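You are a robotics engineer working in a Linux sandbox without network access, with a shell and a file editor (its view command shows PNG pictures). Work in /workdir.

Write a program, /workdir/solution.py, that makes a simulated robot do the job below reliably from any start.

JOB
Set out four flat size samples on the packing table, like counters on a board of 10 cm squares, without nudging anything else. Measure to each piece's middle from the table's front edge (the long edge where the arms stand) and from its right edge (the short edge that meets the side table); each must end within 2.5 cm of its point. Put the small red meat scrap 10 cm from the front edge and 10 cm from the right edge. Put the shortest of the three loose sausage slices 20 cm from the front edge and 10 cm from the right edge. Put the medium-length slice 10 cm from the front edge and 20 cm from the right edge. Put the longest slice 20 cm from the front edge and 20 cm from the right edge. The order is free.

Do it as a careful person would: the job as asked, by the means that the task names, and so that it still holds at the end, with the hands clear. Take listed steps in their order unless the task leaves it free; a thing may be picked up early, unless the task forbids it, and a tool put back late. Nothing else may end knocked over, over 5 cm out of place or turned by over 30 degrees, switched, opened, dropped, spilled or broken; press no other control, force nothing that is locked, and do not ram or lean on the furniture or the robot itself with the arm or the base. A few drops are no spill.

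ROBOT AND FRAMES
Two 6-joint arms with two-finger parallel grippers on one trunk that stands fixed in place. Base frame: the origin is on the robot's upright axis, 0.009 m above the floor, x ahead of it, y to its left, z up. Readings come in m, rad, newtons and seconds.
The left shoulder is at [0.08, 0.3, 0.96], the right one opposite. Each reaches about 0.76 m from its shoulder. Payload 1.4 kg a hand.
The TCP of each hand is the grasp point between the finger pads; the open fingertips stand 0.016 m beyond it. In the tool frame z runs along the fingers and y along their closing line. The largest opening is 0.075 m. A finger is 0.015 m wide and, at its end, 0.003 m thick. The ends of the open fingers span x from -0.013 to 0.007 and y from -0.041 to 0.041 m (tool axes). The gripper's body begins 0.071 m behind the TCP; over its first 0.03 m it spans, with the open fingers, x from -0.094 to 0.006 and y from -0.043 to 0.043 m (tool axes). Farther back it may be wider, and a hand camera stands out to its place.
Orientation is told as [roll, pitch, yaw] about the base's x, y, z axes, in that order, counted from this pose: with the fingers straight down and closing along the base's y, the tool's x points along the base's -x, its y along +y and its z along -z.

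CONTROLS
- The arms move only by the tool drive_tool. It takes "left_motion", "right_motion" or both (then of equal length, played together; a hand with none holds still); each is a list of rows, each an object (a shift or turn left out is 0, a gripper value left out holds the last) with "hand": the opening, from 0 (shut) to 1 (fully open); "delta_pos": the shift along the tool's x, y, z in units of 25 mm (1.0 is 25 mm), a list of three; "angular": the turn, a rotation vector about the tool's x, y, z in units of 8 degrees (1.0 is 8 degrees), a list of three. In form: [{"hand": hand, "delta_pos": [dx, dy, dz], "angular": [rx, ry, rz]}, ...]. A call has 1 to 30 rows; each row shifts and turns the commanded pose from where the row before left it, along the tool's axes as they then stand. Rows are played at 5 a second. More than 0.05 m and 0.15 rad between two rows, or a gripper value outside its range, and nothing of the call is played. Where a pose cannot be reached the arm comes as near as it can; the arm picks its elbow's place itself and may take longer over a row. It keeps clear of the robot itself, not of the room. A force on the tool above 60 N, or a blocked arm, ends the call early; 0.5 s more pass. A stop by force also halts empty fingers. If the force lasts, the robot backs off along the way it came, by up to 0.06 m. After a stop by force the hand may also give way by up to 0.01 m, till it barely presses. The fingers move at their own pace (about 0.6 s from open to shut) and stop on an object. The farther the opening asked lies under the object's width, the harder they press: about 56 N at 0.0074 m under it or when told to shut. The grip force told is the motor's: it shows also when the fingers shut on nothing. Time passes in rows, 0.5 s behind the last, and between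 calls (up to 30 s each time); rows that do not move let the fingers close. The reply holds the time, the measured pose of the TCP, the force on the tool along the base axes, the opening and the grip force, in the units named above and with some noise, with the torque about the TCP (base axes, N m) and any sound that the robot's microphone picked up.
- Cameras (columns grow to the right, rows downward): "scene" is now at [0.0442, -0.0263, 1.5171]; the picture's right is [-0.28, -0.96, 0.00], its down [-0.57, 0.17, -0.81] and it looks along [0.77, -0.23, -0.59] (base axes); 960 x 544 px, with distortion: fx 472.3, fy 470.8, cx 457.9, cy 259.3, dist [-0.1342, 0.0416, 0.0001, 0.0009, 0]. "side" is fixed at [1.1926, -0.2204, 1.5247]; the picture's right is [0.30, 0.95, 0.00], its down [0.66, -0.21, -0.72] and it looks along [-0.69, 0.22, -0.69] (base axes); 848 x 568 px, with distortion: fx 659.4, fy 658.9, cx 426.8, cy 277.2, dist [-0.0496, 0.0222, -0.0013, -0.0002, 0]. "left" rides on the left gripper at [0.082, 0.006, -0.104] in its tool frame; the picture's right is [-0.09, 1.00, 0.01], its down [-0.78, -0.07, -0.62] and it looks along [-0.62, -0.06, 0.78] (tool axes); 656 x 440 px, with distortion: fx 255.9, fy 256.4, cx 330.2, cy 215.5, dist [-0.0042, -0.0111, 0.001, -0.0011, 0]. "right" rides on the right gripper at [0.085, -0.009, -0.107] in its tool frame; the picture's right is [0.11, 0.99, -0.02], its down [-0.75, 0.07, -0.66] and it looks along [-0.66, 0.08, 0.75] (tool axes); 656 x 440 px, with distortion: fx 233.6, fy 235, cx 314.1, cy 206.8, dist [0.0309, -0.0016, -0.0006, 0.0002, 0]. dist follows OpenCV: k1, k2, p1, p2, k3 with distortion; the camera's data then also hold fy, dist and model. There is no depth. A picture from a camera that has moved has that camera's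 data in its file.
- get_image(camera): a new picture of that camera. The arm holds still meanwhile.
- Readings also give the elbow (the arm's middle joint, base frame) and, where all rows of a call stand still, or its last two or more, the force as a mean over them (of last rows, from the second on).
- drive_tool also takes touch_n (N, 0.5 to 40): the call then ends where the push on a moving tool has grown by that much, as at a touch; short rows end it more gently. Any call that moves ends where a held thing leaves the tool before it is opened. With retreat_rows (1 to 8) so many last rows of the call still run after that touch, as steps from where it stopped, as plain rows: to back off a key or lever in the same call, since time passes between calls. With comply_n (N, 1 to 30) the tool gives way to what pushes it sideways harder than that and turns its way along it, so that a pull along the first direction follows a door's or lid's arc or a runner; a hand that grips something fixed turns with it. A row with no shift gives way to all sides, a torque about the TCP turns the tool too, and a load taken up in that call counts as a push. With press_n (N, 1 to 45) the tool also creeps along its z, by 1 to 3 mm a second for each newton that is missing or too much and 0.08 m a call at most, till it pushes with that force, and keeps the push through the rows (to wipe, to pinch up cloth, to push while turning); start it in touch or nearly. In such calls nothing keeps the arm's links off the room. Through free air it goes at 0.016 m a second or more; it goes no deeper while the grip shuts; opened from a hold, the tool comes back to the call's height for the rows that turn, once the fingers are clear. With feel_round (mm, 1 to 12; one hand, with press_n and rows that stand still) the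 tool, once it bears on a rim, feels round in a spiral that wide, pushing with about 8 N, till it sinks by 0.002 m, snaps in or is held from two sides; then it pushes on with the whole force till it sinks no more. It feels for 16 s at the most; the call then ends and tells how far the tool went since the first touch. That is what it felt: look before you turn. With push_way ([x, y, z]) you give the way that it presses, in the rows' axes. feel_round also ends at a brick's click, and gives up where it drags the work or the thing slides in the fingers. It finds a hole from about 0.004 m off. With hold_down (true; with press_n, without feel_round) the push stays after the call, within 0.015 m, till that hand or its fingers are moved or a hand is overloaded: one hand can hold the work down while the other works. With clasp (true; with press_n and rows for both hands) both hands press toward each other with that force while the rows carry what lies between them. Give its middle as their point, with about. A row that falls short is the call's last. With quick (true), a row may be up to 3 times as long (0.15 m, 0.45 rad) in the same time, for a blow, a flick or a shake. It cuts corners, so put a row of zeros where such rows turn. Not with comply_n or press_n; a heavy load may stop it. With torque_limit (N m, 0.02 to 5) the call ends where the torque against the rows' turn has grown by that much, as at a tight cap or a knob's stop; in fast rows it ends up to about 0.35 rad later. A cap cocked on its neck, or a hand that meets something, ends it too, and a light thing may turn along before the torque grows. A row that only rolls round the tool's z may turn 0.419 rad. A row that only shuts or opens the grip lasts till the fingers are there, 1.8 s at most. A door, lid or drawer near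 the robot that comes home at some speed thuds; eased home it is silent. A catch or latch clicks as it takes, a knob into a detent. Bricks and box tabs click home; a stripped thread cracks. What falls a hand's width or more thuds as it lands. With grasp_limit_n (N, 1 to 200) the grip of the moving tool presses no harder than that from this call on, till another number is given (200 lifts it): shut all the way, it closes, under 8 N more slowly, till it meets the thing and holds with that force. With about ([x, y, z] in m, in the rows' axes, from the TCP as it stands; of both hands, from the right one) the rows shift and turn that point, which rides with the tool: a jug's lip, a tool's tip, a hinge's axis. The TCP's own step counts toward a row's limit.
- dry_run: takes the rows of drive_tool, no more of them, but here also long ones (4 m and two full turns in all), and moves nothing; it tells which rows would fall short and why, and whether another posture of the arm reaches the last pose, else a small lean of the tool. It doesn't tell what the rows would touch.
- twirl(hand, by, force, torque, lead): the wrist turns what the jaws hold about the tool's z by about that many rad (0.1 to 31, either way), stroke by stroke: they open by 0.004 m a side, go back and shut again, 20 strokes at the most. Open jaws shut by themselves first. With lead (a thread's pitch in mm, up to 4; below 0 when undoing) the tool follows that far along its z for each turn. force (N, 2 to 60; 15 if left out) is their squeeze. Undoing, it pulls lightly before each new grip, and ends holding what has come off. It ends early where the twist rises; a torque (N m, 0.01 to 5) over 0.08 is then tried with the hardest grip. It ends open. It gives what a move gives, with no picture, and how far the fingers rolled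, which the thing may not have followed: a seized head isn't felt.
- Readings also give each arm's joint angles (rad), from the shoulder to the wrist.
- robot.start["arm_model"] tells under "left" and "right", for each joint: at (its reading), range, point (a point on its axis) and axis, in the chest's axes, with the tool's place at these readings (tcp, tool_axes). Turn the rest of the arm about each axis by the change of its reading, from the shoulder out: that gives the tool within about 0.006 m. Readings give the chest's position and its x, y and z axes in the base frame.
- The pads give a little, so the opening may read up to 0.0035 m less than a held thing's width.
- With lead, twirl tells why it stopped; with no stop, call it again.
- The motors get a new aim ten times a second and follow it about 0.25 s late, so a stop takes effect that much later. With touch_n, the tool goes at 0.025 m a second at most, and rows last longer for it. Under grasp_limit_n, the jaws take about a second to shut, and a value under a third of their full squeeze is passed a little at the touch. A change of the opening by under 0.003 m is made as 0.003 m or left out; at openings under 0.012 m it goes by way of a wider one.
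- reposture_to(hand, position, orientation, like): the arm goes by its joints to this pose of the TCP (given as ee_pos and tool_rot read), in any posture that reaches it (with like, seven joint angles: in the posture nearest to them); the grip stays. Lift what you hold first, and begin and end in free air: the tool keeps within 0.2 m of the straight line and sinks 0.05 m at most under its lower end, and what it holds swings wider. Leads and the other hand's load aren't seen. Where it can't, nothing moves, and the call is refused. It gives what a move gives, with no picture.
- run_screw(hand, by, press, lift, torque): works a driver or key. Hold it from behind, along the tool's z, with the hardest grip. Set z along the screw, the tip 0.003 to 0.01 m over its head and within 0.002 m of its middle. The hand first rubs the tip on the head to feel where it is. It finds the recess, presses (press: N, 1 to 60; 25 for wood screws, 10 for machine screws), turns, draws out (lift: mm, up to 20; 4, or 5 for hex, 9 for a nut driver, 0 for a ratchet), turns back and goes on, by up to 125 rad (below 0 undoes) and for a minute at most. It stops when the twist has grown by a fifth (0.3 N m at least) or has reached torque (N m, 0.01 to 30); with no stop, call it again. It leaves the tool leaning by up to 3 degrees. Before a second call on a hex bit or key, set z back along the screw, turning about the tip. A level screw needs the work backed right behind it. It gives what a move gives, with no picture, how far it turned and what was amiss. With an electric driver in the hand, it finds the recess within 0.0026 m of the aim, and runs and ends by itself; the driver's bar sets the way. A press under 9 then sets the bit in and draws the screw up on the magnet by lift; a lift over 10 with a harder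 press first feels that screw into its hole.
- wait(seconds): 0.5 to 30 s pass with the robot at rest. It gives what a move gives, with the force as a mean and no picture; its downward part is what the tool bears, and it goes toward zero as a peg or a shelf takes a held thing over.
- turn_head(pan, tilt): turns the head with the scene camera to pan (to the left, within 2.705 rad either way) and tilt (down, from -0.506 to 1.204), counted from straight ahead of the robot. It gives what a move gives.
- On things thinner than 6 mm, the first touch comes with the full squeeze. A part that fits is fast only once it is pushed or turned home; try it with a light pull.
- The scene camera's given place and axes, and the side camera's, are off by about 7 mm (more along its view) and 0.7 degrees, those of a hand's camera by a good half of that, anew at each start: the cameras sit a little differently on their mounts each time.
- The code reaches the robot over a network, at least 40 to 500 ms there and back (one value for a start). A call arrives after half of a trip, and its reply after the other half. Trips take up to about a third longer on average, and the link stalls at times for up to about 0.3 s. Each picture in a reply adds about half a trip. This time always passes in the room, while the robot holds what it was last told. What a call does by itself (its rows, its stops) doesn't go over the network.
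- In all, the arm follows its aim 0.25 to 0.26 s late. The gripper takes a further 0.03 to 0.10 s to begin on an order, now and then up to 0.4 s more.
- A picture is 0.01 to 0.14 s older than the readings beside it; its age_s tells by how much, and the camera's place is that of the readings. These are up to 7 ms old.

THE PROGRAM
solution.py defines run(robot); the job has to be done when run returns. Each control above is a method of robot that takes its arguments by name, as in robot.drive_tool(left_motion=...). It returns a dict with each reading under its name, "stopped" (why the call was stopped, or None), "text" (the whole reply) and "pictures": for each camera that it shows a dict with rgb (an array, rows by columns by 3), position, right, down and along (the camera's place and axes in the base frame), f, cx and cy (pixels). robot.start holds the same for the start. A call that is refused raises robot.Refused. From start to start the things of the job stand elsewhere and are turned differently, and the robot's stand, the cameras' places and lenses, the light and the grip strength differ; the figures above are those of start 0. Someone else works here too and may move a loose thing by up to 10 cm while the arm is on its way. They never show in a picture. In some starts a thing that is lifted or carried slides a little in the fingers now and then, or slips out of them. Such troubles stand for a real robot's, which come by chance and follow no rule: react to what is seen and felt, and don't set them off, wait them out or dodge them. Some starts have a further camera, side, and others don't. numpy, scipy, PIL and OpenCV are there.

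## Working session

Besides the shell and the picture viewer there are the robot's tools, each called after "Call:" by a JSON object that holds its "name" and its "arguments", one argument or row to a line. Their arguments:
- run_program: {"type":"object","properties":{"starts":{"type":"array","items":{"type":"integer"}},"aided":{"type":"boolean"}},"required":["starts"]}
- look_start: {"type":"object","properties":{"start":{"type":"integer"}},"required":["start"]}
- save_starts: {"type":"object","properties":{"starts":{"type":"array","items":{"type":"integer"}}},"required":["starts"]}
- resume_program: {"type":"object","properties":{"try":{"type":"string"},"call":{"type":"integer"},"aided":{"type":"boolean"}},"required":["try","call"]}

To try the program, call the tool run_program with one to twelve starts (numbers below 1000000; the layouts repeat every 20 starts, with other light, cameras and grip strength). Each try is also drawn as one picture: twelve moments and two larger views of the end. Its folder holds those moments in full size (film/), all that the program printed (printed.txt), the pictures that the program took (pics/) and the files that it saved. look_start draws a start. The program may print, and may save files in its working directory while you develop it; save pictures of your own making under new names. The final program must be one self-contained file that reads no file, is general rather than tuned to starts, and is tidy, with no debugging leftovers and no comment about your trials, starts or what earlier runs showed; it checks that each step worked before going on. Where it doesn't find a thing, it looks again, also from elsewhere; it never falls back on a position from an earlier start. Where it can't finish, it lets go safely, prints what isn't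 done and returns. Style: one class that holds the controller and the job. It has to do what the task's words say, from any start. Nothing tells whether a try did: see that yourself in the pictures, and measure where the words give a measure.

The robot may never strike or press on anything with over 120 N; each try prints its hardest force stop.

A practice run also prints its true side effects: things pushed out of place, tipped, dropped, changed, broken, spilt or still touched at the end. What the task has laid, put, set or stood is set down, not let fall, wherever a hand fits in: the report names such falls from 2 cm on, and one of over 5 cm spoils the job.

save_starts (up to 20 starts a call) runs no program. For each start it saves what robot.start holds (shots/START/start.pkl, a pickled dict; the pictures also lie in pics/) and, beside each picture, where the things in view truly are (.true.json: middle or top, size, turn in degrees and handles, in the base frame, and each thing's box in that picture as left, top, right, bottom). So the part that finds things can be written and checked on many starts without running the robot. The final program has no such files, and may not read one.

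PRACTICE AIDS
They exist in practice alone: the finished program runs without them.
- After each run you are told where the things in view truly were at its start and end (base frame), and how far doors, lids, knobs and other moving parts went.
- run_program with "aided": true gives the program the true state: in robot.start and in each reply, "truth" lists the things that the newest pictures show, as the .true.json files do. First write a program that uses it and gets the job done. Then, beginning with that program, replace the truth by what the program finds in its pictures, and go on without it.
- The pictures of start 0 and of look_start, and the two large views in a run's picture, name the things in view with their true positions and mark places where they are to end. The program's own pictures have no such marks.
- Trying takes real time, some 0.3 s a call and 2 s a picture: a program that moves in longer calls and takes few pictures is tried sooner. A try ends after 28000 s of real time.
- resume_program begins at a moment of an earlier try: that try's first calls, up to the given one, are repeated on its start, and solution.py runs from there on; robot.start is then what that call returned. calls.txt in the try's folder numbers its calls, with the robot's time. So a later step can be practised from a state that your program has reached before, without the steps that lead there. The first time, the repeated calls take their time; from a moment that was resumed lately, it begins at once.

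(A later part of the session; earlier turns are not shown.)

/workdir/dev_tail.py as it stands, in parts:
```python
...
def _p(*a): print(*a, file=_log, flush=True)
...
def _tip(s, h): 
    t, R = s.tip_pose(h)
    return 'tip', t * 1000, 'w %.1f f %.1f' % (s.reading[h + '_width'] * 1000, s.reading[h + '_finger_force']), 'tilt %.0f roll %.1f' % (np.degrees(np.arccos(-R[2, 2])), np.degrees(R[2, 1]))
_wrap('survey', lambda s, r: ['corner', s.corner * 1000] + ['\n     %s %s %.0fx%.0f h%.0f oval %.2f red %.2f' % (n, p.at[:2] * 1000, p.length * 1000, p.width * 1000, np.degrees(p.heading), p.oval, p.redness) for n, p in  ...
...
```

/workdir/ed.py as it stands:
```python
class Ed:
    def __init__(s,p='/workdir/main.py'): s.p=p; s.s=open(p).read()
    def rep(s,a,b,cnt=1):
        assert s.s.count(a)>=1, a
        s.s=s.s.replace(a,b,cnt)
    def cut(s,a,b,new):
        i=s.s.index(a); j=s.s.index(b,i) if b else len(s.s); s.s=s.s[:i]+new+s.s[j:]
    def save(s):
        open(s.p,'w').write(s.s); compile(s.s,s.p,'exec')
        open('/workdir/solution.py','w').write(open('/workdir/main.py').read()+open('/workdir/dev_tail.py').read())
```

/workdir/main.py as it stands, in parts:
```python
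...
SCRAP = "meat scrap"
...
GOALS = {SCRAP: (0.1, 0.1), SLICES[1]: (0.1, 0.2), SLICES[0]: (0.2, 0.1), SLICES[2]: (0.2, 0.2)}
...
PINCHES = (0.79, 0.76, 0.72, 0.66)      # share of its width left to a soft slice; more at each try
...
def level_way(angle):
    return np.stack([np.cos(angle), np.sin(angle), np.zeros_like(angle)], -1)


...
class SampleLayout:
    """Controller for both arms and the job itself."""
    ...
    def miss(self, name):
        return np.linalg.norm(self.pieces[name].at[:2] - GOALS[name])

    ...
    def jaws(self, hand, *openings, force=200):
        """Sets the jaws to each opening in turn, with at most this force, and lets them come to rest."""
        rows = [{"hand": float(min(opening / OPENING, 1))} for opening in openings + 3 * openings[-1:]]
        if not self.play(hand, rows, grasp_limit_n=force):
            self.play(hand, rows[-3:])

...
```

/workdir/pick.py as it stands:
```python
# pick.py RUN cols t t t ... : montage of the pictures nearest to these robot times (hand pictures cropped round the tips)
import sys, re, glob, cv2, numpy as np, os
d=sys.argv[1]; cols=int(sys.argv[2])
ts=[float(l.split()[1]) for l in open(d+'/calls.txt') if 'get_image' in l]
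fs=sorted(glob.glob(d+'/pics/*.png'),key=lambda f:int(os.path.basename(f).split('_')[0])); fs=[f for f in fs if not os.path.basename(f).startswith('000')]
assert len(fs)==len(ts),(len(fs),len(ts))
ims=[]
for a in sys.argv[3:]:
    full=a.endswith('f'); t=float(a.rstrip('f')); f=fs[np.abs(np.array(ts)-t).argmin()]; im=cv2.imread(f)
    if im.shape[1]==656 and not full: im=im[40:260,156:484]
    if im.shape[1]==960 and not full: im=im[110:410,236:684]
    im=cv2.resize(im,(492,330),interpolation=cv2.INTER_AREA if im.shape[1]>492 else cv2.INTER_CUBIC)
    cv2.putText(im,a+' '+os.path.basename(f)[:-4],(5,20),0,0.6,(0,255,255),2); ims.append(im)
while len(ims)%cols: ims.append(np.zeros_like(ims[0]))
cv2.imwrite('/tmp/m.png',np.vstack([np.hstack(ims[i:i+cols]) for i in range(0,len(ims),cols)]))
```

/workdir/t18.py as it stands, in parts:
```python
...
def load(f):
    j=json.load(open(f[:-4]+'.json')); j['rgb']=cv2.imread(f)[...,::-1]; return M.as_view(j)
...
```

```bash
cd /workdir && python3 - <<'E'
from ed import Ed
e=Ed()
e.rep("PINCHES = (0.79, 0.76, 0.72, 0.66)      #","PINCHES = (0.77, 0.76, 0.72, 0.66)      #")
e.rep("""            if between_fingers.any() and ahead.min() > -piece.length / 2 - 0.015:
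""","""            an_end_lifted = max(ahead.min() + piece.length / 2, ahead.max() - piece.length / 2) > -0.013
            if between_fingers.any() and an_end_lifted:
""")
e.rep("""        behind = (np.maximum(0.0047 - 0.011 * slant, -0.003)[:, None] * level_way(yaw)
                  + off_middle * level_way(yaw + askew))
""","""        pad = np.maximum(0.0047 - (0.011 if piece.firm else 0.005) * slant, -0.003)    # ahead of the tips' edge
        behind = pad[:, None] * level_way(yaw) + off_middle * level_way(yaw + askew)
""")
e.rep("""            self.jaws(hand, piece.width + 0.012, piece.width, PINCHES[min(tries, len(PINCHES) - 1)] * piece.width)
            return
""","""            opening = PINCHES[min(tries, len(PINCHES) - 1)] * piece.width
            self.jaws(hand, piece.width + 0.012, piece.width, opening)
            if self.reading[f"{hand}_width"] < opening - 0.001:     # jaws that overshot must not open again
                self.jaws(hand, self.reading[f"{hand}_width"])
            return
""")
e.save()
E
sed -i 's/np.arccos(-R\[2, 2\])/np.arccos(min(1, -R[2, 2]))/' dev_tail.py
cat > fault_tail.py <<'E'


# fault injection, by start's corner
_survey = SampleLayout.survey
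_find = SampleLayout.find_pieces
_state = {'n': 0}
def _mode(s):
    return MODES[int(abs(s.robot.start['pictures']['scene']['f']) * 10) % len(MODES)] if 'm' not in _state else _state['m']
def survey(s):
    _survey(s)
    _state['n'] += 1
    m = _mode(s); k = _state['n']
    rng = np.random.default_rng(int(s.robot.start['pictures']['scene']['f'] * 10) + k)
    if m == 'move' and k in (1, 3, 5):
        name = next((n for n in GOALS if s.miss(n) > 0.02), None)
        if name:
            d = rng.uniform(0.025, 0.07) * level_way(np.array(rng.uniform(0, 1.5) if name == SCRAP else rng.uniform(2.2, 4)))
            s.pieces[name].at = s.pieces[name].at + d
            _p('  FAKE move', name, d * 1000)
def find_pieces(s, view):
    found, clutter = _find(s, view)
    if _mode(s) == 'hide' and _state['n'] == 0 and view.rgb.shape[1] > 700:
        found.pop(SCRAP, None); _p('  FAKE hide')
    return found, clutter
_plan = SampleLayout.plan_grip
def plan_grip(s, piece, spot, hands, off_middle=0.0):
    if _mode(s) == 'hide' and not piece.firm and piece.at[0] > 0.24:
        off_middle = 0.28 * piece.length
    return _plan(s, piece, spot, hands, off_middle)
SampleLayout.survey, SampleLayout.find_pieces, SampleLayout.plan_grip = survey, find_pieces, plan_grip
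MODES = ['move', 'hide']
E
cat main.py dev_tail.py fault_tail.py > solution.py; python3 - <<'E'
import pickle
for i in range(20,40):
    s=pickle.load(open(f'/workdir/shots/{i}/start.pkl','rb')); print(i,['move','hide'][int(abs(s['pictures']['scene']['f'])*10)%2],end='; ')
E
```

```text
20 hide; 21 hide; 22 hide; 23 hide; 24 move; 25 hide; 26 move; 27 move; 28 move; 29 move; 30 hide; 31 hide; 32 move; 33 move; 34 hide; 35 hide; 36 move; 37 hide; 38 move; 39 move; 
```

Call:
{"name": "run_program", "arguments": {
  "starts": [22,23,34,37,27,29,32,38],
  "aided": true
}}

```text
start 22: the program ran to its end; ended at 506 s after 340 calls; force stops 0; side effects: none; picture: runs/026_start22/film.png
truly, at the start (base frame, m): sausage scrap middle [0.548, -0.32, 0.861], turned -20.0 degrees; packing table top [0.754, 0.579, 0.858], turned -91.0 degrees; loose sausage slice middle [0.595, -0.338, 0.861]; loose sausage slice middle [0.598, -0.228, 0.862]; loose sausage slice middle [0.579, -0.118, 0.863]; lower pouch of the fan middle [0.543, 0.468, 0.86]; lower pouch of the fan middle [0.543, 0.467, 0.859]; lower pouch of the fan middle [0.529, 0.483, 0.859]; top pouch of the fan middle [0.526, 0.486, 0.861]; lower pouch of the fan middle [0.54, 0.476, 0.86]; slice of the part-filled pouch middle [0.484, -0.017, 0.87]; slice of the part-filled pouch middle [0.472, -0.02, 0.862]; part-filled pouch middle [0.439, -0.033, 0.869]; slice of the part-filled pouch middle [0.466, -0.039, 0.87]; slice of the part-filled pouch middle [0.449, -0.042, 0.862]; slice of the part-filled pouch middle [0.447, -0.061, 0.87]
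truly, at the end (base frame, m): sausage scrap middle [0.421, -0.308, 0.861], turned -19.0 degrees; packing table top [0.754, 0.579, 0.858], turned -91.0 degrees; loose sausage slice middle [0.523, -0.312, 0.861]; loose sausage slice middle [0.411, -0.213, 0.862]; loose sausage slice middle [0.522, -0.203, 0.863]; top pouch of the fan middle [0.526, 0.486, 0.861]; lower pouch of the fan middle [0.529, 0.483, 0.859]; lower pouch of the fan middle [0.54, 0.476, 0.86]; lower pouch of the fan middle [0.543, 0.468, 0.86]; lower pouch of the fan middle [0.543, 0.467, 0.859]
truly, parts that move: kitchen scale tare button slides from 0 (shut) to 2 (open) mm: -0 at the start, -0 to -0 on the way, -0 at the end
Setback with the medium slice: it is not between the fingers.
Setback with the medium slice: it is not between the fingers.
Setback with the medium slice: it is not between the fingers.
Setback with the shortest slice: it is not between the fingers.
Setback with the medium slice: it is not between the fingers.
Setback with the longest slice: it is not between the fingers.
The meat scrap lies 0.1 cm from its point.
The medium slice lies 1.4 cm from its point.
The shortest slice lies 0.2 cm from its point.
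The longest slice lies 0.7 cm from its point.

start 23: the program ran to its end; ended at 644 s after 375 calls; force stops 0; side effects: none; picture: runs/026_start23/film.png
truly, at the start (base frame, m): sausage scrap middle [0.521, -0.437, 0.856], turned -147.0 degrees; packing table top [0.704, 0.557, 0.853], turned -84.0 degrees; loose sausage slice middle [0.667, -0.373, 0.856]; loose sausage slice middle [0.656, -0.264, 0.857]; loose sausage slice middle [0.622, -0.157, 0.858]; top pouch of the fan middle [0.49, 0.435, 0.856]; lower pouch of the fan middle [0.493, 0.432, 0.854]; lower pouch of the fan middle [0.509, 0.419, 0.855]; lower pouch of the fan middle [0.505, 0.427, 0.855]; lower pouch of the fan middle [0.51, 0.418, 0.854]; sealed sausage pack middle [0.636, 0.545, 0.868], turned 19.0 degrees
truly, at the end (base frame, m): sausage scrap middle [0.497, -0.353, 0.856], turned -131.0 degrees; loose sausage slice middle [0.672, -0.374, 0.856]; loose sausage slice middle [0.66, -0.264, 0.857]; loose sausage slice middle [0.542, -0.377, 0.858]; top pouch of the fan middle [0.49, 0.435, 0.856]; lower pouch of the fan middle [0.493, 0.432, 0.854]; lower pouch of the fan middle [0.505, 0.427, 0.855]; lower pouch of the fan middle [0.509, 0.419, 0.855]; lower pouch of the fan middle [0.51, 0.418, 0.854]; sealed sausage pack middle [0.565, 0.7, 0.868], turned -167.0 degrees
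truly, parts that move: kitchen scale tare button slides from 0 (shut) to 2 (open) mm: -0 at the start, -0 to -0 on the way, -0 at the end
Setback with the medium slice: it is not between the fingers.
Setback with the medium slice: it is not between the fingers.
Setback with the medium slice: it is not between the fingers.
Setback with the shortest slice: it is not between the fingers.
Setback with the shortest slice: it is not between the fingers.
Setback with the shortest slice: it is not between the fingers.
Setback with the longest slice: it is not between the fingers.
Setback with the longest slice: it is not between the fingers.
Setback with the longest slice: it is not between the fingers.
Not done: the meat scrap lies 2.0 cm from its point.
Not done: the medium slice lies 18.1 cm from its point.
Not done: the shortest slice lies 8.3 cm from its point.
Not done: the longest slice lies 12.5 cm from its point.

start 34: the program ran to its end; ended at 588 s after 410 calls; force stops 0; side effects: none; picture: runs/026_start34/film.png
truly, at the start (base frame, m): sausage scrap middle [0.554, 0.258, 0.851], turned -24.0 degrees; loose sausage slice middle [0.668, 0.125, 0.852]; loose sausage slice middle [0.658, 0.234, 0.853]; loose sausage slice middle [0.627, 0.342, 0.853]; slice of the part-filled pouch middle [0.464, 0.366, 0.86]; slice of the part-filled pouch middle [0.471, 0.374, 0.853]; part-filled pouch middle [0.479, 0.411, 0.86]; slice of the part-filled pouch middle [0.489, 0.384, 0.861]; slice of the part-filled pouch middle [0.489, 0.402, 0.853]; slice of the part-filled pouch middle [0.506, 0.407, 0.861]; slice of the part-filled pouch middle [0.51, 0.427, 0.853]; slice of the part-filled pouch middle [0.521, 0.432, 0.86]
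truly, at the end (base frame, m): sausage scrap middle [0.495, 0.134, 0.852], turned -22.0 degrees; packing table top [0.723, 1.054, 0.849], turned -85.0 degrees; loose sausage slice middle [0.588, 0.142, 0.852]; loose sausage slice middle [0.603, 0.243, 0.858]; loose sausage slice middle [0.572, 0.252, 0.853]; part-filled pouch middle [0.479, 0.411, 0.86]; slice of the part-filled pouch middle [0.464, 0.366, 0.86]; slice of the part-filled pouch middle [0.471, 0.374, 0.853]; slice of the part-filled pouch middle [0.489, 0.402, 0.853]; slice of the part-filled pouch middle [0.489, 0.384, 0.861]; slice of the part-filled pouch middle [0.506, 0.407, 0.861]; slice of the part-filled pouch middle [0.51, 0.427, 0.853]; slice of the part-filled pouch middle [0.521, 0.432, 0.86]
truly, parts that move: kitchen scale tare button slides from 0 (shut) to 2 (open) mm: -0 at the start, -0 to -0 on the way, -0 at the end
Setback with the medium slice: it is not between the fingers.
Setback with the medium slice: it is not between the fingers.
Setback with the medium slice: it is not between the fingers.
Setback with the shortest slice: it is not between the fingers.
Setback with the shortest slice: the pieces do not lie as they were mapped.
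Setback with the shortest slice: the pieces do not lie as they were mapped.
The meat scrap lies 0.5 cm from its point.
Not done: the medium slice was not found.
Not done: the shortest slice lies 10.1 cm from its point.
The longest slice lies 1.2 cm from its point.

start 37: the program ran to its end; ended at 662 s after 383 calls; force stops 0; side effects: none; picture: runs/026_start37/film.png
truly, at the start (base frame, m): sausage scrap middle [0.447, -0.379, 0.848], turned 62.0 degrees; loose sausage slice middle [0.602, -0.32, 0.849]; loose sausage slice middle [0.6, -0.211, 0.85]; loose sausage slice middle [0.575, -0.101, 0.85]; top pouch of the fan middle [0.492, 0.499, 0.848]; lower pouch of the fan middle [0.51, 0.482, 0.848]; lower pouch of the fan middle [0.496, 0.497, 0.846]; lower pouch of the fan middle [0.511, 0.481, 0.847]; lower pouch of the fan middle [0.507, 0.49, 0.847]; part-filled pouch middle [0.432, -0.023, 0.857]; slice of the part-filled pouch middle [0.475, -0.005, 0.857]; slice of the part-filled pouch middle [0.464, -0.009, 0.85]; slice of the part-filled pouch middle [0.458, -0.029, 0.858]; slice of the part-filled pouch middle [0.441, -0.032, 0.85]; slice of the part-filled pouch middle [0.44, -0.051, 0.858]; slice of the part-filled pouch middle [0.422, -0.059, 0.85]
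truly, at the end (base frame, m): sausage scrap middle [0.424, -0.3, 0.848], turned 102.0 degrees; loose sausage slice middle [0.525, -0.303, 0.849]; loose sausage slice middle [0.619, -0.193, 0.85]; loose sausage slice middle [0.525, -0.197, 0.85]; top pouch of the fan middle [0.492, 0.499, 0.848]; lower pouch of the fan middle [0.496, 0.497, 0.846]; lower pouch of the fan middle [0.507, 0.49, 0.847]; lower pouch of the fan middle [0.51, 0.482, 0.848]; lower pouch of the fan middle [0.511, 0.481, 0.847]
truly, parts that move: kitchen scale tare button slides from 0 (shut) to 2 (open) mm: -0 at the start, -0 to -0 on the way, -0 at the end
Setback with the medium slice: it is not between the fingers.
Setback with the medium slice: it is not between the fingers.
Setback with the medium slice: it is not between the fingers.
The meat scrap lies 0.2 cm from its point.
Not done: the medium slice lies 19.8 cm from its point.
The shortest slice lies 0.4 cm from its point.
The longest slice lies 0.5 cm from its point.

start 27: the program ran to its end; ended at 279 s after 175 calls; force stops 0; side effects: none; picture: runs/026_start27/film.png
truly, at the start (base frame, m): sausage scrap middle [0.355, -0.253, 0.855], turned 105.0 degrees; packing table top [0.695, 0.628, 0.852], turned -87.0 degrees; loose sausage slice middle [0.607, -0.299, 0.855]; loose sausage slice middle [0.602, -0.189, 0.856]; loose sausage slice middle [0.574, -0.081, 0.857]; slice of the part-filled pouch middle [0.413, -0.051, 0.863]; slice of the part-filled pouch middle [0.419, -0.043, 0.856]; slice of the part-filled pouch middle [0.438, -0.034, 0.864]; part-filled pouch middle [0.429, -0.007, 0.863]; slice of the part-filled pouch middle [0.439, -0.016, 0.856]; slice of the part-filled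 pouch middle [0.455, -0.012, 0.864]; slice of the part-filled pouch middle [0.46, 0.009, 0.856]; slice of the part-filled pouch middle [0.472, 0.013, 0.863]; lower pouch of the fan middle [0.493, 0.501, 0.854]; lower pouch of the fan middle [0.494, 0.5, 0.853]; top pouch of the fan middle [0.475, 0.517, 0.855]
truly, at the end (base frame, m): sausage scrap middle [0.428, -0.289, 0.855], turned 65.0 degrees; packing table top [0.695, 0.628, 0.852], turned -87.0 degrees; loose sausage slice middle [0.528, -0.284, 0.855]; loose sausage slice middle [0.422, -0.194, 0.856]; loose sausage slice middle [0.519, -0.18, 0.857]; top pouch of the fan middle [0.475, 0.517, 0.855]; lower pouch of the fan middle [0.478, 0.515, 0.852]; lower pouch of the fan middle [0.489, 0.508, 0.853]; lower pouch of the fan middle [0.493, 0.501, 0.854]; lower pouch of the fan middle [0.494, 0.5, 0.853]
truly, parts that move: kitchen scale tare button slides from 0 (shut) to 2 (open) mm: -0 at the start, -0 to -0 on the way, -0 at the end
Setback with the meat scrap: the pieces do not lie as they were mapped.
Setback with the meat scrap: the fingers found no hold on it.
Setback with the meat scrap: the pieces do not lie as they were mapped.
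The meat scrap lies 0.5 cm from its point.
The medium slice lies 0.8 cm from its point.
The shortest slice lies 0.4 cm from its point.
The longest slice lies 0.2 cm from its point.

start 29: the program ran to its end; ended at 282 s after 184 calls; force stops 0; side effects: none; picture: runs/026_start29/film.png
truly, at the start (base frame, m): sausage scrap middle [0.512, -0.246, 0.859], turned 123.0 degrees; packing table top [0.824, 0.589, 0.857], turned -96.0 degrees; loose sausage slice middle [0.586, -0.31, 0.86]; loose sausage slice middle [0.599, -0.201, 0.861]; loose sausage slice middle [0.589, -0.09, 0.861]; slice of the part-filled pouch middle [0.435, -0.034, 0.868]; slice of the part-filled pouch middle [0.443, -0.027, 0.861]; slice of the part-filled pouch middle [0.463, -0.021, 0.868]; part-filled pouch middle [0.457, 0.007, 0.868]; slice of the part-filled pouch middle [0.466, -0.003, 0.861]; slice of the part-filled pouch middle [0.483, -0.002, 0.868]; slice of the part-filled pouch middle [0.491, 0.017, 0.861]; slice of the part-filled pouch middle [0.503, 0.019, 0.868]; top pouch of the fan middle [0.589, 0.517, 0.859]; lower pouch of the fan middle [0.604, 0.497, 0.859]; lower pouch of the fan middle [0.592, 0.513, 0.857]
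truly, at the end (base frame, m): sausage scrap middle [0.413, -0.27, 0.859], turned 136.0 degrees; packing table top [0.824, 0.589, 0.857], turned -96.0 degrees; loose sausage slice middle [0.507, -0.28, 0.86]; loose sausage slice middle [0.417, -0.17, 0.861]; loose sausage slice middle [0.516, -0.177, 0.861]; top pouch of the fan middle [0.589, 0.517, 0.859]; lower pouch of the fan middle [0.592, 0.513, 0.857]; lower pouch of the fan middle [0.602, 0.505, 0.858]; lower pouch of the fan middle [0.604, 0.497, 0.859]; lower pouch of the fan middle [0.605, 0.496, 0.858]
truly, parts that move: kitchen scale tare button slides from 0 (shut) to 2 (open) mm: -0 at the start, -0 to -0 on the way, -0 at the end
Setback with the medium slice: the pieces do not lie as they were mapped.
Setback with the shortest slice: the pieces do not lie as they were mapped.
The meat scrap lies 0.2 cm from its point.
The medium slice lies 0.6 cm from its point.
The shortest slice lies 0.3 cm from its point.
The longest slice lies 0.3 cm from its point.

start 32: the program ran to its end; ended at 257 s after 187 calls; force stops 0; side effects: none; picture: runs/026_start32/film.png
truly, at the start (base frame, m): sausage scrap middle [0.366, 0.126, 0.852], turned -8.0 degrees; loose sausage slice middle [0.609, 0.201, 0.852]; loose sausage slice middle [0.597, 0.31, 0.853]; loose sausage slice middle [0.563, 0.417, 0.854]; slice of the part-filled pouch middle [0.399, 0.437, 0.861]; slice of the part-filled pouch middle [0.406, 0.445, 0.853]; slice of the part-filled pouch middle [0.424, 0.455, 0.861]; part-filled pouch middle [0.413, 0.482, 0.86]; slice of the part-filled pouch middle [0.423, 0.474, 0.853]; slice of the part-filled pouch middle [0.44, 0.479, 0.861]; slice of the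 part-filled pouch middle [0.443, 0.5, 0.853]; slice of the part-filled pouch middle [0.455, 0.504, 0.861]; steel tray middle [0.623, -0.603, 0.869], turned -79.0 degrees
truly, at the end (base frame, m): sausage scrap middle [0.43, 0.205, 0.852], turned 1.0 degrees; packing table top [0.64, 1.131, 0.849], turned -83.0 degrees; loose sausage slice middle [0.53, 0.219, 0.852]; loose sausage slice middle [0.42, 0.307, 0.853]; loose sausage slice middle [0.516, 0.322, 0.854]; slice of the part-filled pouch middle [0.399, 0.437, 0.861]; part-filled pouch middle [0.413, 0.482, 0.86]; slice of the part-filled pouch middle [0.406, 0.445, 0.853]; slice of the part-filled pouch middle [0.424, 0.455, 0.861]; slice of the part-filled pouch middle [0.423, 0.474, 0.853]; slice of the part-filled pouch middle [0.44, 0.479, 0.861]; slice of the part-filled pouch middle [0.443, 0.5, 0.853]; slice of the part-filled pouch middle [0.455, 0.504, 0.861]; steel tray middle [0.623, -0.603, 0.869], turned -79.0 degrees
truly, parts that move: kitchen scale tare button slides from 0 (shut) to 2 (open) mm: -0 at the start, -0 to -0 on the way, -0 at the end
Setback with the meat scrap: the pieces do not lie as they were mapped.
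Setback with the shortest slice: the pieces do not lie as they were mapped.
The meat scrap lies 0.2 cm from its point.
The medium slice lies 0.1 cm from its point.
The shortest slice lies 0.3 cm from its point.
The longest slice lies 0.5 cm from its point.

start 38: the program ran to its end; ended at 246 s after 159 calls; force stops 0; side effects: none; picture: runs/026_start38/film.png
truly, at the start (base frame, m): sausage scrap middle [0.534, -0.252, 0.859], turned 123.0 degrees; loose sausage slice middle [0.595, -0.304, 0.86]; loose sausage slice middle [0.59, -0.194, 0.861]; loose sausage slice middle [0.563, -0.085, 0.861]; lower pouch of the fan middle [0.484, 0.497, 0.859]; lower pouch of the fan middle [0.485, 0.496, 0.858]; top pouch of the fan middle [0.467, 0.514, 0.859]; lower pouch of the fan middle [0.47, 0.511, 0.857]; lower pouch of the fan middle [0.481, 0.505, 0.858]; slice of the part-filled pouch middle [0.461, 0.009, 0.868]; part-filled pouch middle [0.417, -0.01, 0.868]; slice of the part-filled pouch middle [0.449, 0.005, 0.861]; slice of the part-filled pouch middle [0.444, -0.015, 0.868]; slice of the part-filled pouch middle [0.427, -0.019, 0.861]; slice of the part-filled pouch middle [0.427, -0.038, 0.868]; slice of the part-filled pouch middle [0.408, -0.046, 0.861]
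truly, at the end (base frame, m): sausage scrap middle [0.419, -0.287, 0.859], turned 135.0 degrees; packing table top [0.687, 0.623, 0.857], turned -87.0 degrees; loose sausage slice middle [0.524, -0.284, 0.86]; loose sausage slice middle [0.414, -0.191, 0.861]; loose sausage slice middle [0.511, -0.176, 0.861]; top pouch of the fan middle [0.467, 0.514, 0.859]; lower pouch of the fan middle [0.47, 0.511, 0.857]; lower pouch of the fan middle [0.481, 0.505, 0.858]; lower pouch of the fan middle [0.484, 0.497, 0.859]; lower pouch of the fan middle [0.485, 0.496, 0.858]
truly, parts that move: kitchen scale tare button slides from 0 (shut) to 2 (open) mm: -0 at the start, -0 to -0 on the way, -0 at the end
Setback with the meat scrap: the pieces do not lie as they were mapped.
Setback with the medium slice: the pieces do not lie as they were mapped.
Setback with the shortest slice: the pieces do not lie as they were mapped.
The meat scrap lies 0.1 cm from its point.
The medium slice lies 0.5 cm from its point.
The shortest slice lies 0.5 cm from its point.
The longest slice lies 0.4 cm from its point.
```

```bash
cd /workdir && python3 moves.py runs/026_start22 runs/026_start23 runs/026_start34 runs/026_start37 | cut -c1-125; python3 moves.py -sl runs/026_start27 runs/026_start29 runs/026_start32 runs/026_start38 | cut -c1-100; for s in 22 23 34 37; do grep -m1 -A5 survey runs/026_start$s/debug.txt | grep scrap; done; grep FAKE runs/026_start{27,29,32,38}/debug.txt | cut -c15-
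```

```text
s22 t30 mea r (233,105) 19x9 y-15 t15 a2 td1 8.8/4.7x2 8.8/4.8, 8.8/4.8, -> (90,87) 17x8
s22 t73 mea r (90,87) 17x8 y-20 t6 a-1 td1 8.4/6.9x2 8.4/6.0, 8.4/6.3, -> (101,100) 17x8
s22 t110 med r (276,184) 85x34 y-40 t27 a-13 td1 26.2/0.9x1  -> (275,183) 88x34 check_hold it is not between the finger
s22 t153 med r (275,183) 88x34 y-45 t27 a-3 td1 25.9/0.5x1 25.5/0.0, -> (271,182) 89x33 check_hold it is not between the fing
s22 t202 med r (271,182) 89x33 y-20 t21 a-21 td1 22.7/0.8x2 22.7/0.2, -> (271,183) 88x32 check_hold it is not between the fin
s22 t248 sho r (274,75) 56x24 y-50 t27 a-16 td1 18.5/1.6x1  -> (273,73) 56x24 check_hold it is not between the finger
s22 t287 sho r (273,73) 56x24 y-55 t27 a-1 td1 17.8/3.0x1 17.5/0.3, 17.5/0.0, -> (201,99) 57x23
s22 t330 med r (272,183) 88x33 y-5 t21 a-31 td1 20.3/0.5x2 20.3/0.4, -> (213,184) 88x31 check_hold it is not between the fing
s22 t375 med r (213,184) 88x31 y125 t0 a21 td1 18.9/1.8x2 18.5/1.2, 18.5/0.7, -> (87,194) 89x30
s22 t424 lon r (256,294) 107x39 y-15 t24 a10 td1 30.1/0.4x1  -> (257,290) 106x39 check_hold it is not between the finger
s22 t463 lon r (257,290) 106x39 y-5 t21 a2 td1 29.0/0.3x1 29.0/0.1, 29.0/0.1, -> (201,207) 107x39
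s23 t34 mea r (115,23) 16x10 y80 t0 a-52 td2 14.9/4.5x2 14.9/4.3, 14.9/3.9, -> (102,103) 15x10
s23 t99 mea r (102,103) 15x10 y25 t6 a2 td1 8.1/8.6x3 8.1/7.5, 8.1/8.1, -> (100,102) 15x10
s23 t145 med r (275,185) 87x34 y-40 t30 a-13 td1 25.7/0.2x1  -> (276,185) 88x34 check_hold it is not between the finger
s23 t188 med r (276,185) 88x34 y-40 t30 a-14 td1 25.4/0.5x1  -> (277,186) 87x34 check_hold it is not between the finger
s23 t232 med r (277,186) 87x34 y-25 t30 a-31 td1 25.1/0.5x1 24.8/0.0, -> (279,186) 86x34 check_hold it is not between the fin
s23 t286 sho r (274,75) 57x24 y-50 t36 a-15 td1 18.6/1.2x1  -> (276,74) 56x24 check_hold it is not between the finger
s23 t328 sho r (276,74) 56x24 y-55 t39 a-12 td1 18.9/0.1x1  -> (276,73) 56x25 check_hold it is not between the finger
s23 t375 sho r (276,73) 56x25 y-30 t33 a-38 td1 18.1/0.1x1  -> (279,74) 55x25 check_hold it is not between the finger
s23 t420 lon r (256,294) 107x40 y-15 t21 a9 td1 30.5/0.5x1  -> (260,293) 106x40 check_hold it is not between the finger
s23 t465 lon r (260,293) 106x40 y-10 t21 a5 td1 31.1/0.1x1  -> (261,291) 107x40 check_hold it is not between the finger
s23 t514 lon r (261,291) 107x40 y0 t21 a-3 td1 26.7/0.8x2 26.7/0.0, -> (240,235) 94x41 check_hold it is not between the finge
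s23 t571 mea r (192,248) 29x16 y-25 t15 a74 td1 22.4/3.3x2 8.4/2.2, 8.4/2.1, -> (99,120) 19x9
s34 t32 mea l (171,222) 18x9 y-10 t12 a-3 td1 9.4/7.2x2 9.4/8.0, 9.4/7.6, -> (104,98) 17x8
s34 t73 med l (276,184) 82x35 y-35 t33 a-18 td1 26.6/0.3x1  -> (275,184) 84x35 check_hold it is not between the finger
s34 t112 med l (275,184) 84x35 y-35 t33 a-11 td1 26.6/0.1x1  -> (276,184) 83x35 check_hold it is not between the finger
s34 t149 med l (276,184) 83x35 y-15 t30 a-32 td1 25.9/1.0x1 25.9/0.1, -> (278,186) 83x35 check_hold it is not between the fin
s34 t193 sho l (274,74) 56x24 y-45 t42 a-21 td1 18.4/0.2x1  -> (277,72) 57x24 check_hold it is not between the finger
s34 t229 sho l (277,72) 57x24 y-45 t42 a-20 td1 18.4/0.2x1 18.4/0.4, 18.4/0.1, -> (196,98) 57x23
s34 t269 lon l (257,294) 102x39 y-10 t21 a6 td1 29.5/0.1x1 29.5/0.4, 29.5/0.1, -> (224,225) 106x39
s34 t311 lon l (224,225) 106x39 y0 t21 a3 td1 29.5/0.5x1 29.5/0.7, 29.5/0.2, -> (201,209) 106x40
s34 t355 med l (281,185) 82x36 y-10 t30 a-36 td1 23.0/0.8x1 23.0/0.1, 23.0/0.0, -> (285,187) 82x35
s34 t396 med l (285,187) 82x35 y-45 t36 a6 td1 23.0/0.8x1 23.0/0.0, 23.0/0.0, None
s34 t468 sho l (234,196) 61x26 y0 t27 a-48 td1 []  -> (234,195) 60x26 sight the pieces do not lie as the
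s34 t524 sho l (234,195) 60x26 y10 t27 a-59 td2 []  -> (234,196) 60x26 sight the pieces do not lie as the
s37 t35 mea r (107,17) 15x9 y90 t0 a-38 td2 6.8/4.9x3 6.8/4.9, 6.8/5.5, -> (112,110) 17x9
s37 t100 mea r (112,110) 17x9 y-75 t6 a-2 td1 8.7/3.2x2 8.7/2.8, 8.7/2.3, -> (98,101) 17x9
s37 t144 med r (278,186) 87x34 y-45 t24 a-8 td1 26.6/0.5x1  -> (278,187) 86x35 check_hold it is not between the finger
s37 t189 med r (278,187) 86x35 y-50 t27 a-4 td1 26.6/0.7x1  -> (279,187) 87x35 check_hold it is not between the finger
s37 t239 med r (279,187) 87x35 y-30 t21 a-24 td1 25.1/0.3x1 25.1/0.0, -> (282,188) 87x34 check_hold it is not between the fin
s37 t291 sho r (277,76) 57x24 y-60 t24 a-5 td1 18.6/0.4x1 18.6/0.3, 18.6/0.3, -> (200,96) 58x23
s37 t338 lon r (258,297) 108x40 y-15 t18 a10 td1 30.8/0.7x1 30.8/0.1, 30.8/0.8, -> (205,202) 109x39
s37 t392 med r (282,188) 87x34 y-5 t18 a-44 td1 21.3/0.9x2 21.3/0.0, 21.3/0.1, -> (287,195) 82x36
s37 t445 med r (287,195) 82x36 y-5 t21 a-45 td1 22.8/2.3x1 22.4/0.0, 22.4/0.0, -> (292,199) 81x36
s37 t501 med r (292,199) 81x36 y-5 t21 a-42 td1 23.2/0.8x1 23.2/0.0, 23.2/0.0, -> (297,202) 82x36
s37 t553 med r (297,202) 82x36 y-10 t21 a-33 td1 23.9/0.1x1 23.9/0.1, 23.9/0.1, -> (298,204) 82x36
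s37 t609 med r (298,204) 82x36 y-10 t24 a-33 td1 23.6/0.7x1 23.6/0.2, 23.6/0.1, -> (298,203) 83x35
s27 t100 med r (280,188) 86x34 y-40 t30 a-13 td1 24.2/1.0x2 23.9/0.9, 23.9/0.1, -> (96,194) 91x31
s27 t148 sho r (278,76) 56x23 y-50 t27 a-15 td1 18.3/0.5x1 18.3/0.3, 18.3/0.2, -> (199,96) 58x22
s27 t190 lon r (260,298) 105x39 y-5 t27 a0 td1 30.4/0.4x1 30.4/0.5, 30.4/0.6, -> (198,200) 108x38
s29 t113 med r (282,188) 86x35 y-45 t27 a-8 td0 []  -> (281,187) 86x35 sight the pieces do not lie a
s29 t133 med r (281,187) 86x35 y-40 t30 a-13 td1 26.0/2.4x1 25.7/0.5, 25.7/0.4, -> (94,199) 88x33
s29 t178 sho r (280,76) 57x25 y-65 t15 a0 td0 []  -> (280,76) 57x25 sight the pieces do not lie as t
s29 t196 sho r (280,76) 57x25 y-55 t24 a-11 td1 18.3/0.7x1 18.3/0.2, 18.3/0.8, -> (196,98) 59x23
s29 t239 lon r (262,299) 107x40 y-5 t30 a0 td1 31.0/0.2x1 31.0/0.7, 31.0/0.0, -> (198,202) 111x39
s32 t75 med l (276,184) 82x36 y-50 t24 a-3 td1 27.9/0.0x1 27.9/0.0, 27.9/0.3, -> (122,195) 82x35
s32 t122 med l (122,195) 82x35 y-55 t6 a-5 td1 24.6/3.5x2 24.1/0.2, 24.1/0.5, -> (100,201) 85x33
s32 t161 sho l (274,74) 56x25 y-60 t21 a-7 td0 []  -> (274,74) 57x25 sight the pieces do not lie as 
s32 t177 sho l (274,74) 57x25 y-55 t30 a-12 td1 19.2/0.1x1 19.2/0.2, 19.2/0.0, -> (198,101) 59x23
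s32 t217 lon l (257,294) 105x40 y-5 t18 a2 td1 31.4/2.1x1 31.0/0.1, 31.0/0.5, -> (198,205) 107x39
s38 t13 med r (273,183) 84x32 y25 t39 a-78 td0 []  -> (275,184) 84x33 sight the pieces do not lie as
s38 t69 med r (274,183) 84x32 y-45 t18 a-8 td0 []  -> (274,183) 84x33 sight the pieces do not lie as
s38 t88 med r (274,183) 84x33 y-45 t27 a-8 td1 24.8/0.7x1 24.8/0.5, 24.8/0.0, -> (99,195) 88x31
s38 t133 sho r (273,74) 54x23 y-65 t21 a0 td0 []  -> (272,75) 54x23 sight the pieces do not lie as t
s38 t151 sho r (272,75) 54x23 y-55 t24 a-10 td1 16.3/0.9x2 16.3/0.3, 16.3/0.2, -> (203,97) 59x20
s38 t194 lon r (254,291) 104x38 y-5 t24 a0 td1 28.1/1.1x2 28.1/0.3, 28.1/0.5, -> (199,204) 109x36
     meat scrap [233.3 104.8] 19x9 h167 oval 0.96 red 0.53
     meat scrap [115.3  22.8] 16x10 h-152 oval 0.97 red 0.61
     meat scrap [170.8 221.9] 18x9 h167 oval 0.98 red 0.63
     meat scrap [107.2  17. ] 15x9 h52 oval 0.98 red 0.59
27/debug.txt:  FAKE move meat scrap [62.8 29.4  0. ]
27/debug.txt:  FAKE move meat scrap [ 6.6 51.9  0. ]
27/debug.txt:  FAKE move meat scrap [45.6 47.2  0. ]
29/debug.txt:  FAKE move meat scrap [23.5  9.6  0. ]
29/debug.txt:  FAKE move medium slice [-37.1  19.8   0. ]
29/debug.txt:  FAKE move shortest slice [-49.1  -8.8   0. ]
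32/debug.txt:  FAKE move meat scrap [45.4 12.3  0. ]
32/debug.txt:  FAKE move medium slice [-24.7   6.2   0. ]
32/debug.txt:  FAKE move shortest slice [-29.   25.6   0. ]
38/debug.txt:  FAKE move meat scrap [32.2 58.6  0. ]
38/debug.txt:  FAKE move medium slice [-26.2  32.7   0. ]
38/debug.txt:  FAKE move shortest slice [-30.5 -17.1   0. ]
```

```bash
cd /workdir && awk '/FAKE move/{n++} n==2' runs/026_start27/debug.txt | cut -c1-140 | head -24; python3 pick.py runs/026_start23 2 571 && cp /tmp/m.png /tmp/a.png; T=$(awk '/FAKE move/{n++} n==2' runs/026_start27/debug.txt | grep " sight " | awk '{printf "%sf ",$1}'); python3 pick.py runs/026_start27 3 $T; python3 -c "
import cv2,numpy as np
a=cv2.imread('/tmp/a.png')[:,:492];b=cv2.imread('/tmp/m.png')
cv2.imwrite('/tmp/m.png',np.vstack([np.hstack([b[:330,:984]]),np.hstack([b[:330,984:],a])]))"
```

```text
  FAKE move meat scrap [ 6.6 51.9  0. ]
 83.0 #48 plan_grip right cost 0.6 yaw 40 tilt 3 open 36 tip [ 45.9 290.7   0. ] to [100. 100.]
 91.3 #52 sight shift [ 5.   2.1 -1.2] bend [ 0.1  0.4 -1.4  0.2] n 1 seen False cam 4 tip [ -2.1 252.1  73.3]
 93.1 #53 glide tip [-25.5 277.5  74.1] w 50.2 f 0.0 tilt 2 roll 0.2
  !! sight Setback('the pieces do not lie as they were mapped')
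100.4 #58 survey corner [ 343.1 -386.2  850. ] 
     shortest slice [278.7  76.3] 56x24 h115 oval 0.98 red 0.71 
     medium slice [279.9 187.5] 86x34 h127 oval 0.98 red 0.71 
     longest slice [260.8 298.5] 106x39 h175 oval 0.97 red 0.61 
     meat scrap [ 41.6 241.5] 16x9 h53 oval 0.98 red 0.41
100.4 #58 plan_grip right cost 0.5 yaw -35 tilt 30 open 68 tip [278.9 188.2   0. ] to [100. 200.]
108.9 #62 sight shift [ 5.4  2.8 -0.2] bend [ 0.   0.  -1.6 -0.5] n 2 seen True cam 6 tip [232.  223.3  75.3]
108.9 #62 plan_grip right cost 0.4 yaw -40 tilt 30 open 64 tip [279.  188.3   0. ] to [100. 200.]
111.0 #63 glide tip [256.6 207.8  41.6] w 64.2 f 0.0 tilt 30 roll 0.3
112.2 #65 sight shift [ 7.1  4.8 -1.6] bend [ 0.   0.1 -1.4 -0.7] n 4 seen True cam 7 tip [258.4 210.   41. ]
114.1 #66 glide tip [280.3 188.6  20.9] w 64.2 f 0.0 tilt 30 roll -0.2
115.9 #67 glide tip [277.4 188.3   2.5] w 64.2 f 0.0 tilt 30 roll -0.2
117.0 #68 glide tip [276.6 188.    0.5] w 64.2 f 0.1 tilt 30 roll -0.1
118.1 #69 glide tip [277.8 188.3   0.4] w 64.2 f 0.1 tilt 30 roll 0.2
118.1 #69 touch_down shift [ 7.1  4.8 -2.1] tip [277.8 188.3   0. ] w 64.2 f 0.1 tilt 30 roll 0.2
119.3 #71 sight shift [ 9.3  5.2 -2.1] bend [-0.  -0.  -1.4 -0.8] n 5 seen True cam 7 tip [280.  188.9   0.5]
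120.7 #72 glide tip [279.6 188.3   0.1] w 64.2 f 0.3 tilt 31 roll 0.6
123.5 #73 jaws tip [279.3 187.6   0.8] w 24.2 f 1.4 tilt 31 roll 0.7
125.1 #74 jaws tip [279.2 187.6   0.6] w 24.2 f 1.0 tilt 31 roll 0.7Traceback (most recent call last):
  File "/workdir/pick.py", line 9, in <module>
    full=a.endswith('f'); t=float(a.rstrip('f')); f=fs[np.abs(np.array(ts)-t).argmin()]; im=cv2.imread(f)
                            ~~~~~^^^^^^^^^^^^^^^
ValueError: could not convert string to float: '!!'
Traceback (most recent call last):
  File "<string>", line 4, in <module>
    cv2.imwrite('/tmp/m.png',np.vstack([np.hstack([b[:330,:984]]),np.hstack([b[:330,984:],a])]))
                             ~~~~~~~~~^^^^^^^^^^^^^^^^^^^^^^^^^^^^^^^^^^^^^^^^^^^^^^^^^^^^^^^^^
ValueError: all the input array dimensions except for the concatenation axis must match exactly, but along dimension 1, the array at index 0 has size 984 and the array at index 1 has size 492
```

View /tmp/m.png

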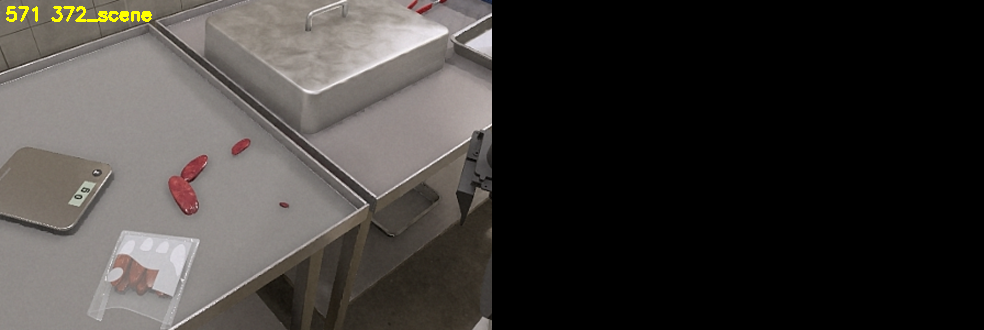

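```bash
cd /workdir && awk '/ survey /{n++} n==2' runs/026_start27/debug.txt | cut -c1-120 | sed -n 5,32p; T=$(awk '/ survey /{n++} n==2' runs/026_start27/debug.txt | grep "#.* sight " | awk '{printf "%s ",$1}'); python3 pick.py runs/026_start27 3 $T
```

```text
     meat scrap [ 25.  137.4] 12x9 h106 oval 1.00 red 0.54
 36.7 #20 plan_grip right cost 4.6 yaw -50 tilt 3 open 22 tip [ 22.4 140.4   0. ] to [100. 100.]
 45.5 #24 sight shift [3.  4.7 0.4] bend [ 0.1  0.6 -0.4  0.3] n 3 seen True cam 4 tip [  4.3 166.4  74.3]
 45.5 #24 plan_grip right cost 4.6 yaw -50 tilt 3 open 22 tip [ 22.4 140.4   0. ] to [100. 100.]
 47.7 #25 glide tip [ 12.5 153.7  39. ] w 22.0 f 0.0 tilt 3 roll -0.4
 48.9 #27 sight shift [3.8 4.6 1. ] bend [ 0.1  0.6 -0.4  0.3] n 6 seen True cam 4 tip [ 13.1 153.6  39.5]
 50.6 #28 glide tip [ 22.  139.8  20.4] w 22.0 f 0.1 tilt 3 roll -0.0
 52.4 #29 glide tip [ 22.4 140.4   2.4] w 22.0 f 0.0 tilt 3 roll -0.0
 53.5 #30 glide tip [ 22.5 140.7   2.2] w 22.0 f 0.0 tilt 3 roll 0.0
 53.5 #30 touch_down shift [ 3.8  4.6 -1.2] tip [ 22.5 140.7   0. ] w 22.0 f 0.0 tilt 3 roll 0.0
 54.7 #32 sight shift [ 5.   3.2 -1.2] bend [ 0.1  0.7 -0.3  0.3] n 7 seen True cam 4 tip [ 23.6 139.4   0.1]
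 56.1 #33 glide tip [ 23.4 140.2   0.3] w 22.0 f 0.0 tilt 3 roll -0.0
 57.6 #34 jaws tip [ 23.8 139.8   0.3] w 18.9 f 0.3 tilt 3 roll 0.2
 59.3 #35 jaws tip [ 22.7 139.1  -0. ] w 8.4 f 0.8 tilt 3 roll 0.0
 61.6 #36 jaws tip [ 22.6 138.7   0.4] w 6.5 f 0.0 tilt 3 roll 0.1
 63.7 #37 jaws tip [ 22.5 139.1   0.4] w 6.8 f 0.1 tilt 3 roll 0.1
 65.9 #38 jaws tip [ 22.6 138.7   0.4] w 5.6 f 0.0 tilt 3 roll 0.1
 68.1 #39 jaws tip [ 22.7 138.6   0.4] w 2.8 f 0.1 tilt 3 roll 0.1
 70.0 #40 jaws tip [ 22.7 138.7   0.4] w 3.7 f 0.1 tilt 3 roll 0.1
 70.9 #41 glide tip [ 22.7 137.8   0.1] w 3.7 f 0.3 tilt 3 roll 0.1
 72.0 #42 glide tip [ 22.7 138.8   0. ] w 3.7 f 0.3 tilt 3 roll 0.1
 72.0 #42 touch_down shift [ 5.   3.2 -1.2] tip [ 22.7 138.8   0. ] w 3.7 f 0.3 tilt 3 roll 0.1
 74.2 #43 jaws tip [ 21.8 138.7   0.5] w 15.2 f 0.0 tilt 3 roll 0.0
 76.0 #44 glide tip [ 23.5 138.   30.2] w 15.2 f 0.1 tilt 3 roll 0.1
 77.1 #45 glide tip [ 23.2 137.5  77.3] w 15.2 f 0.2 tilt 3 roll 0.1
```

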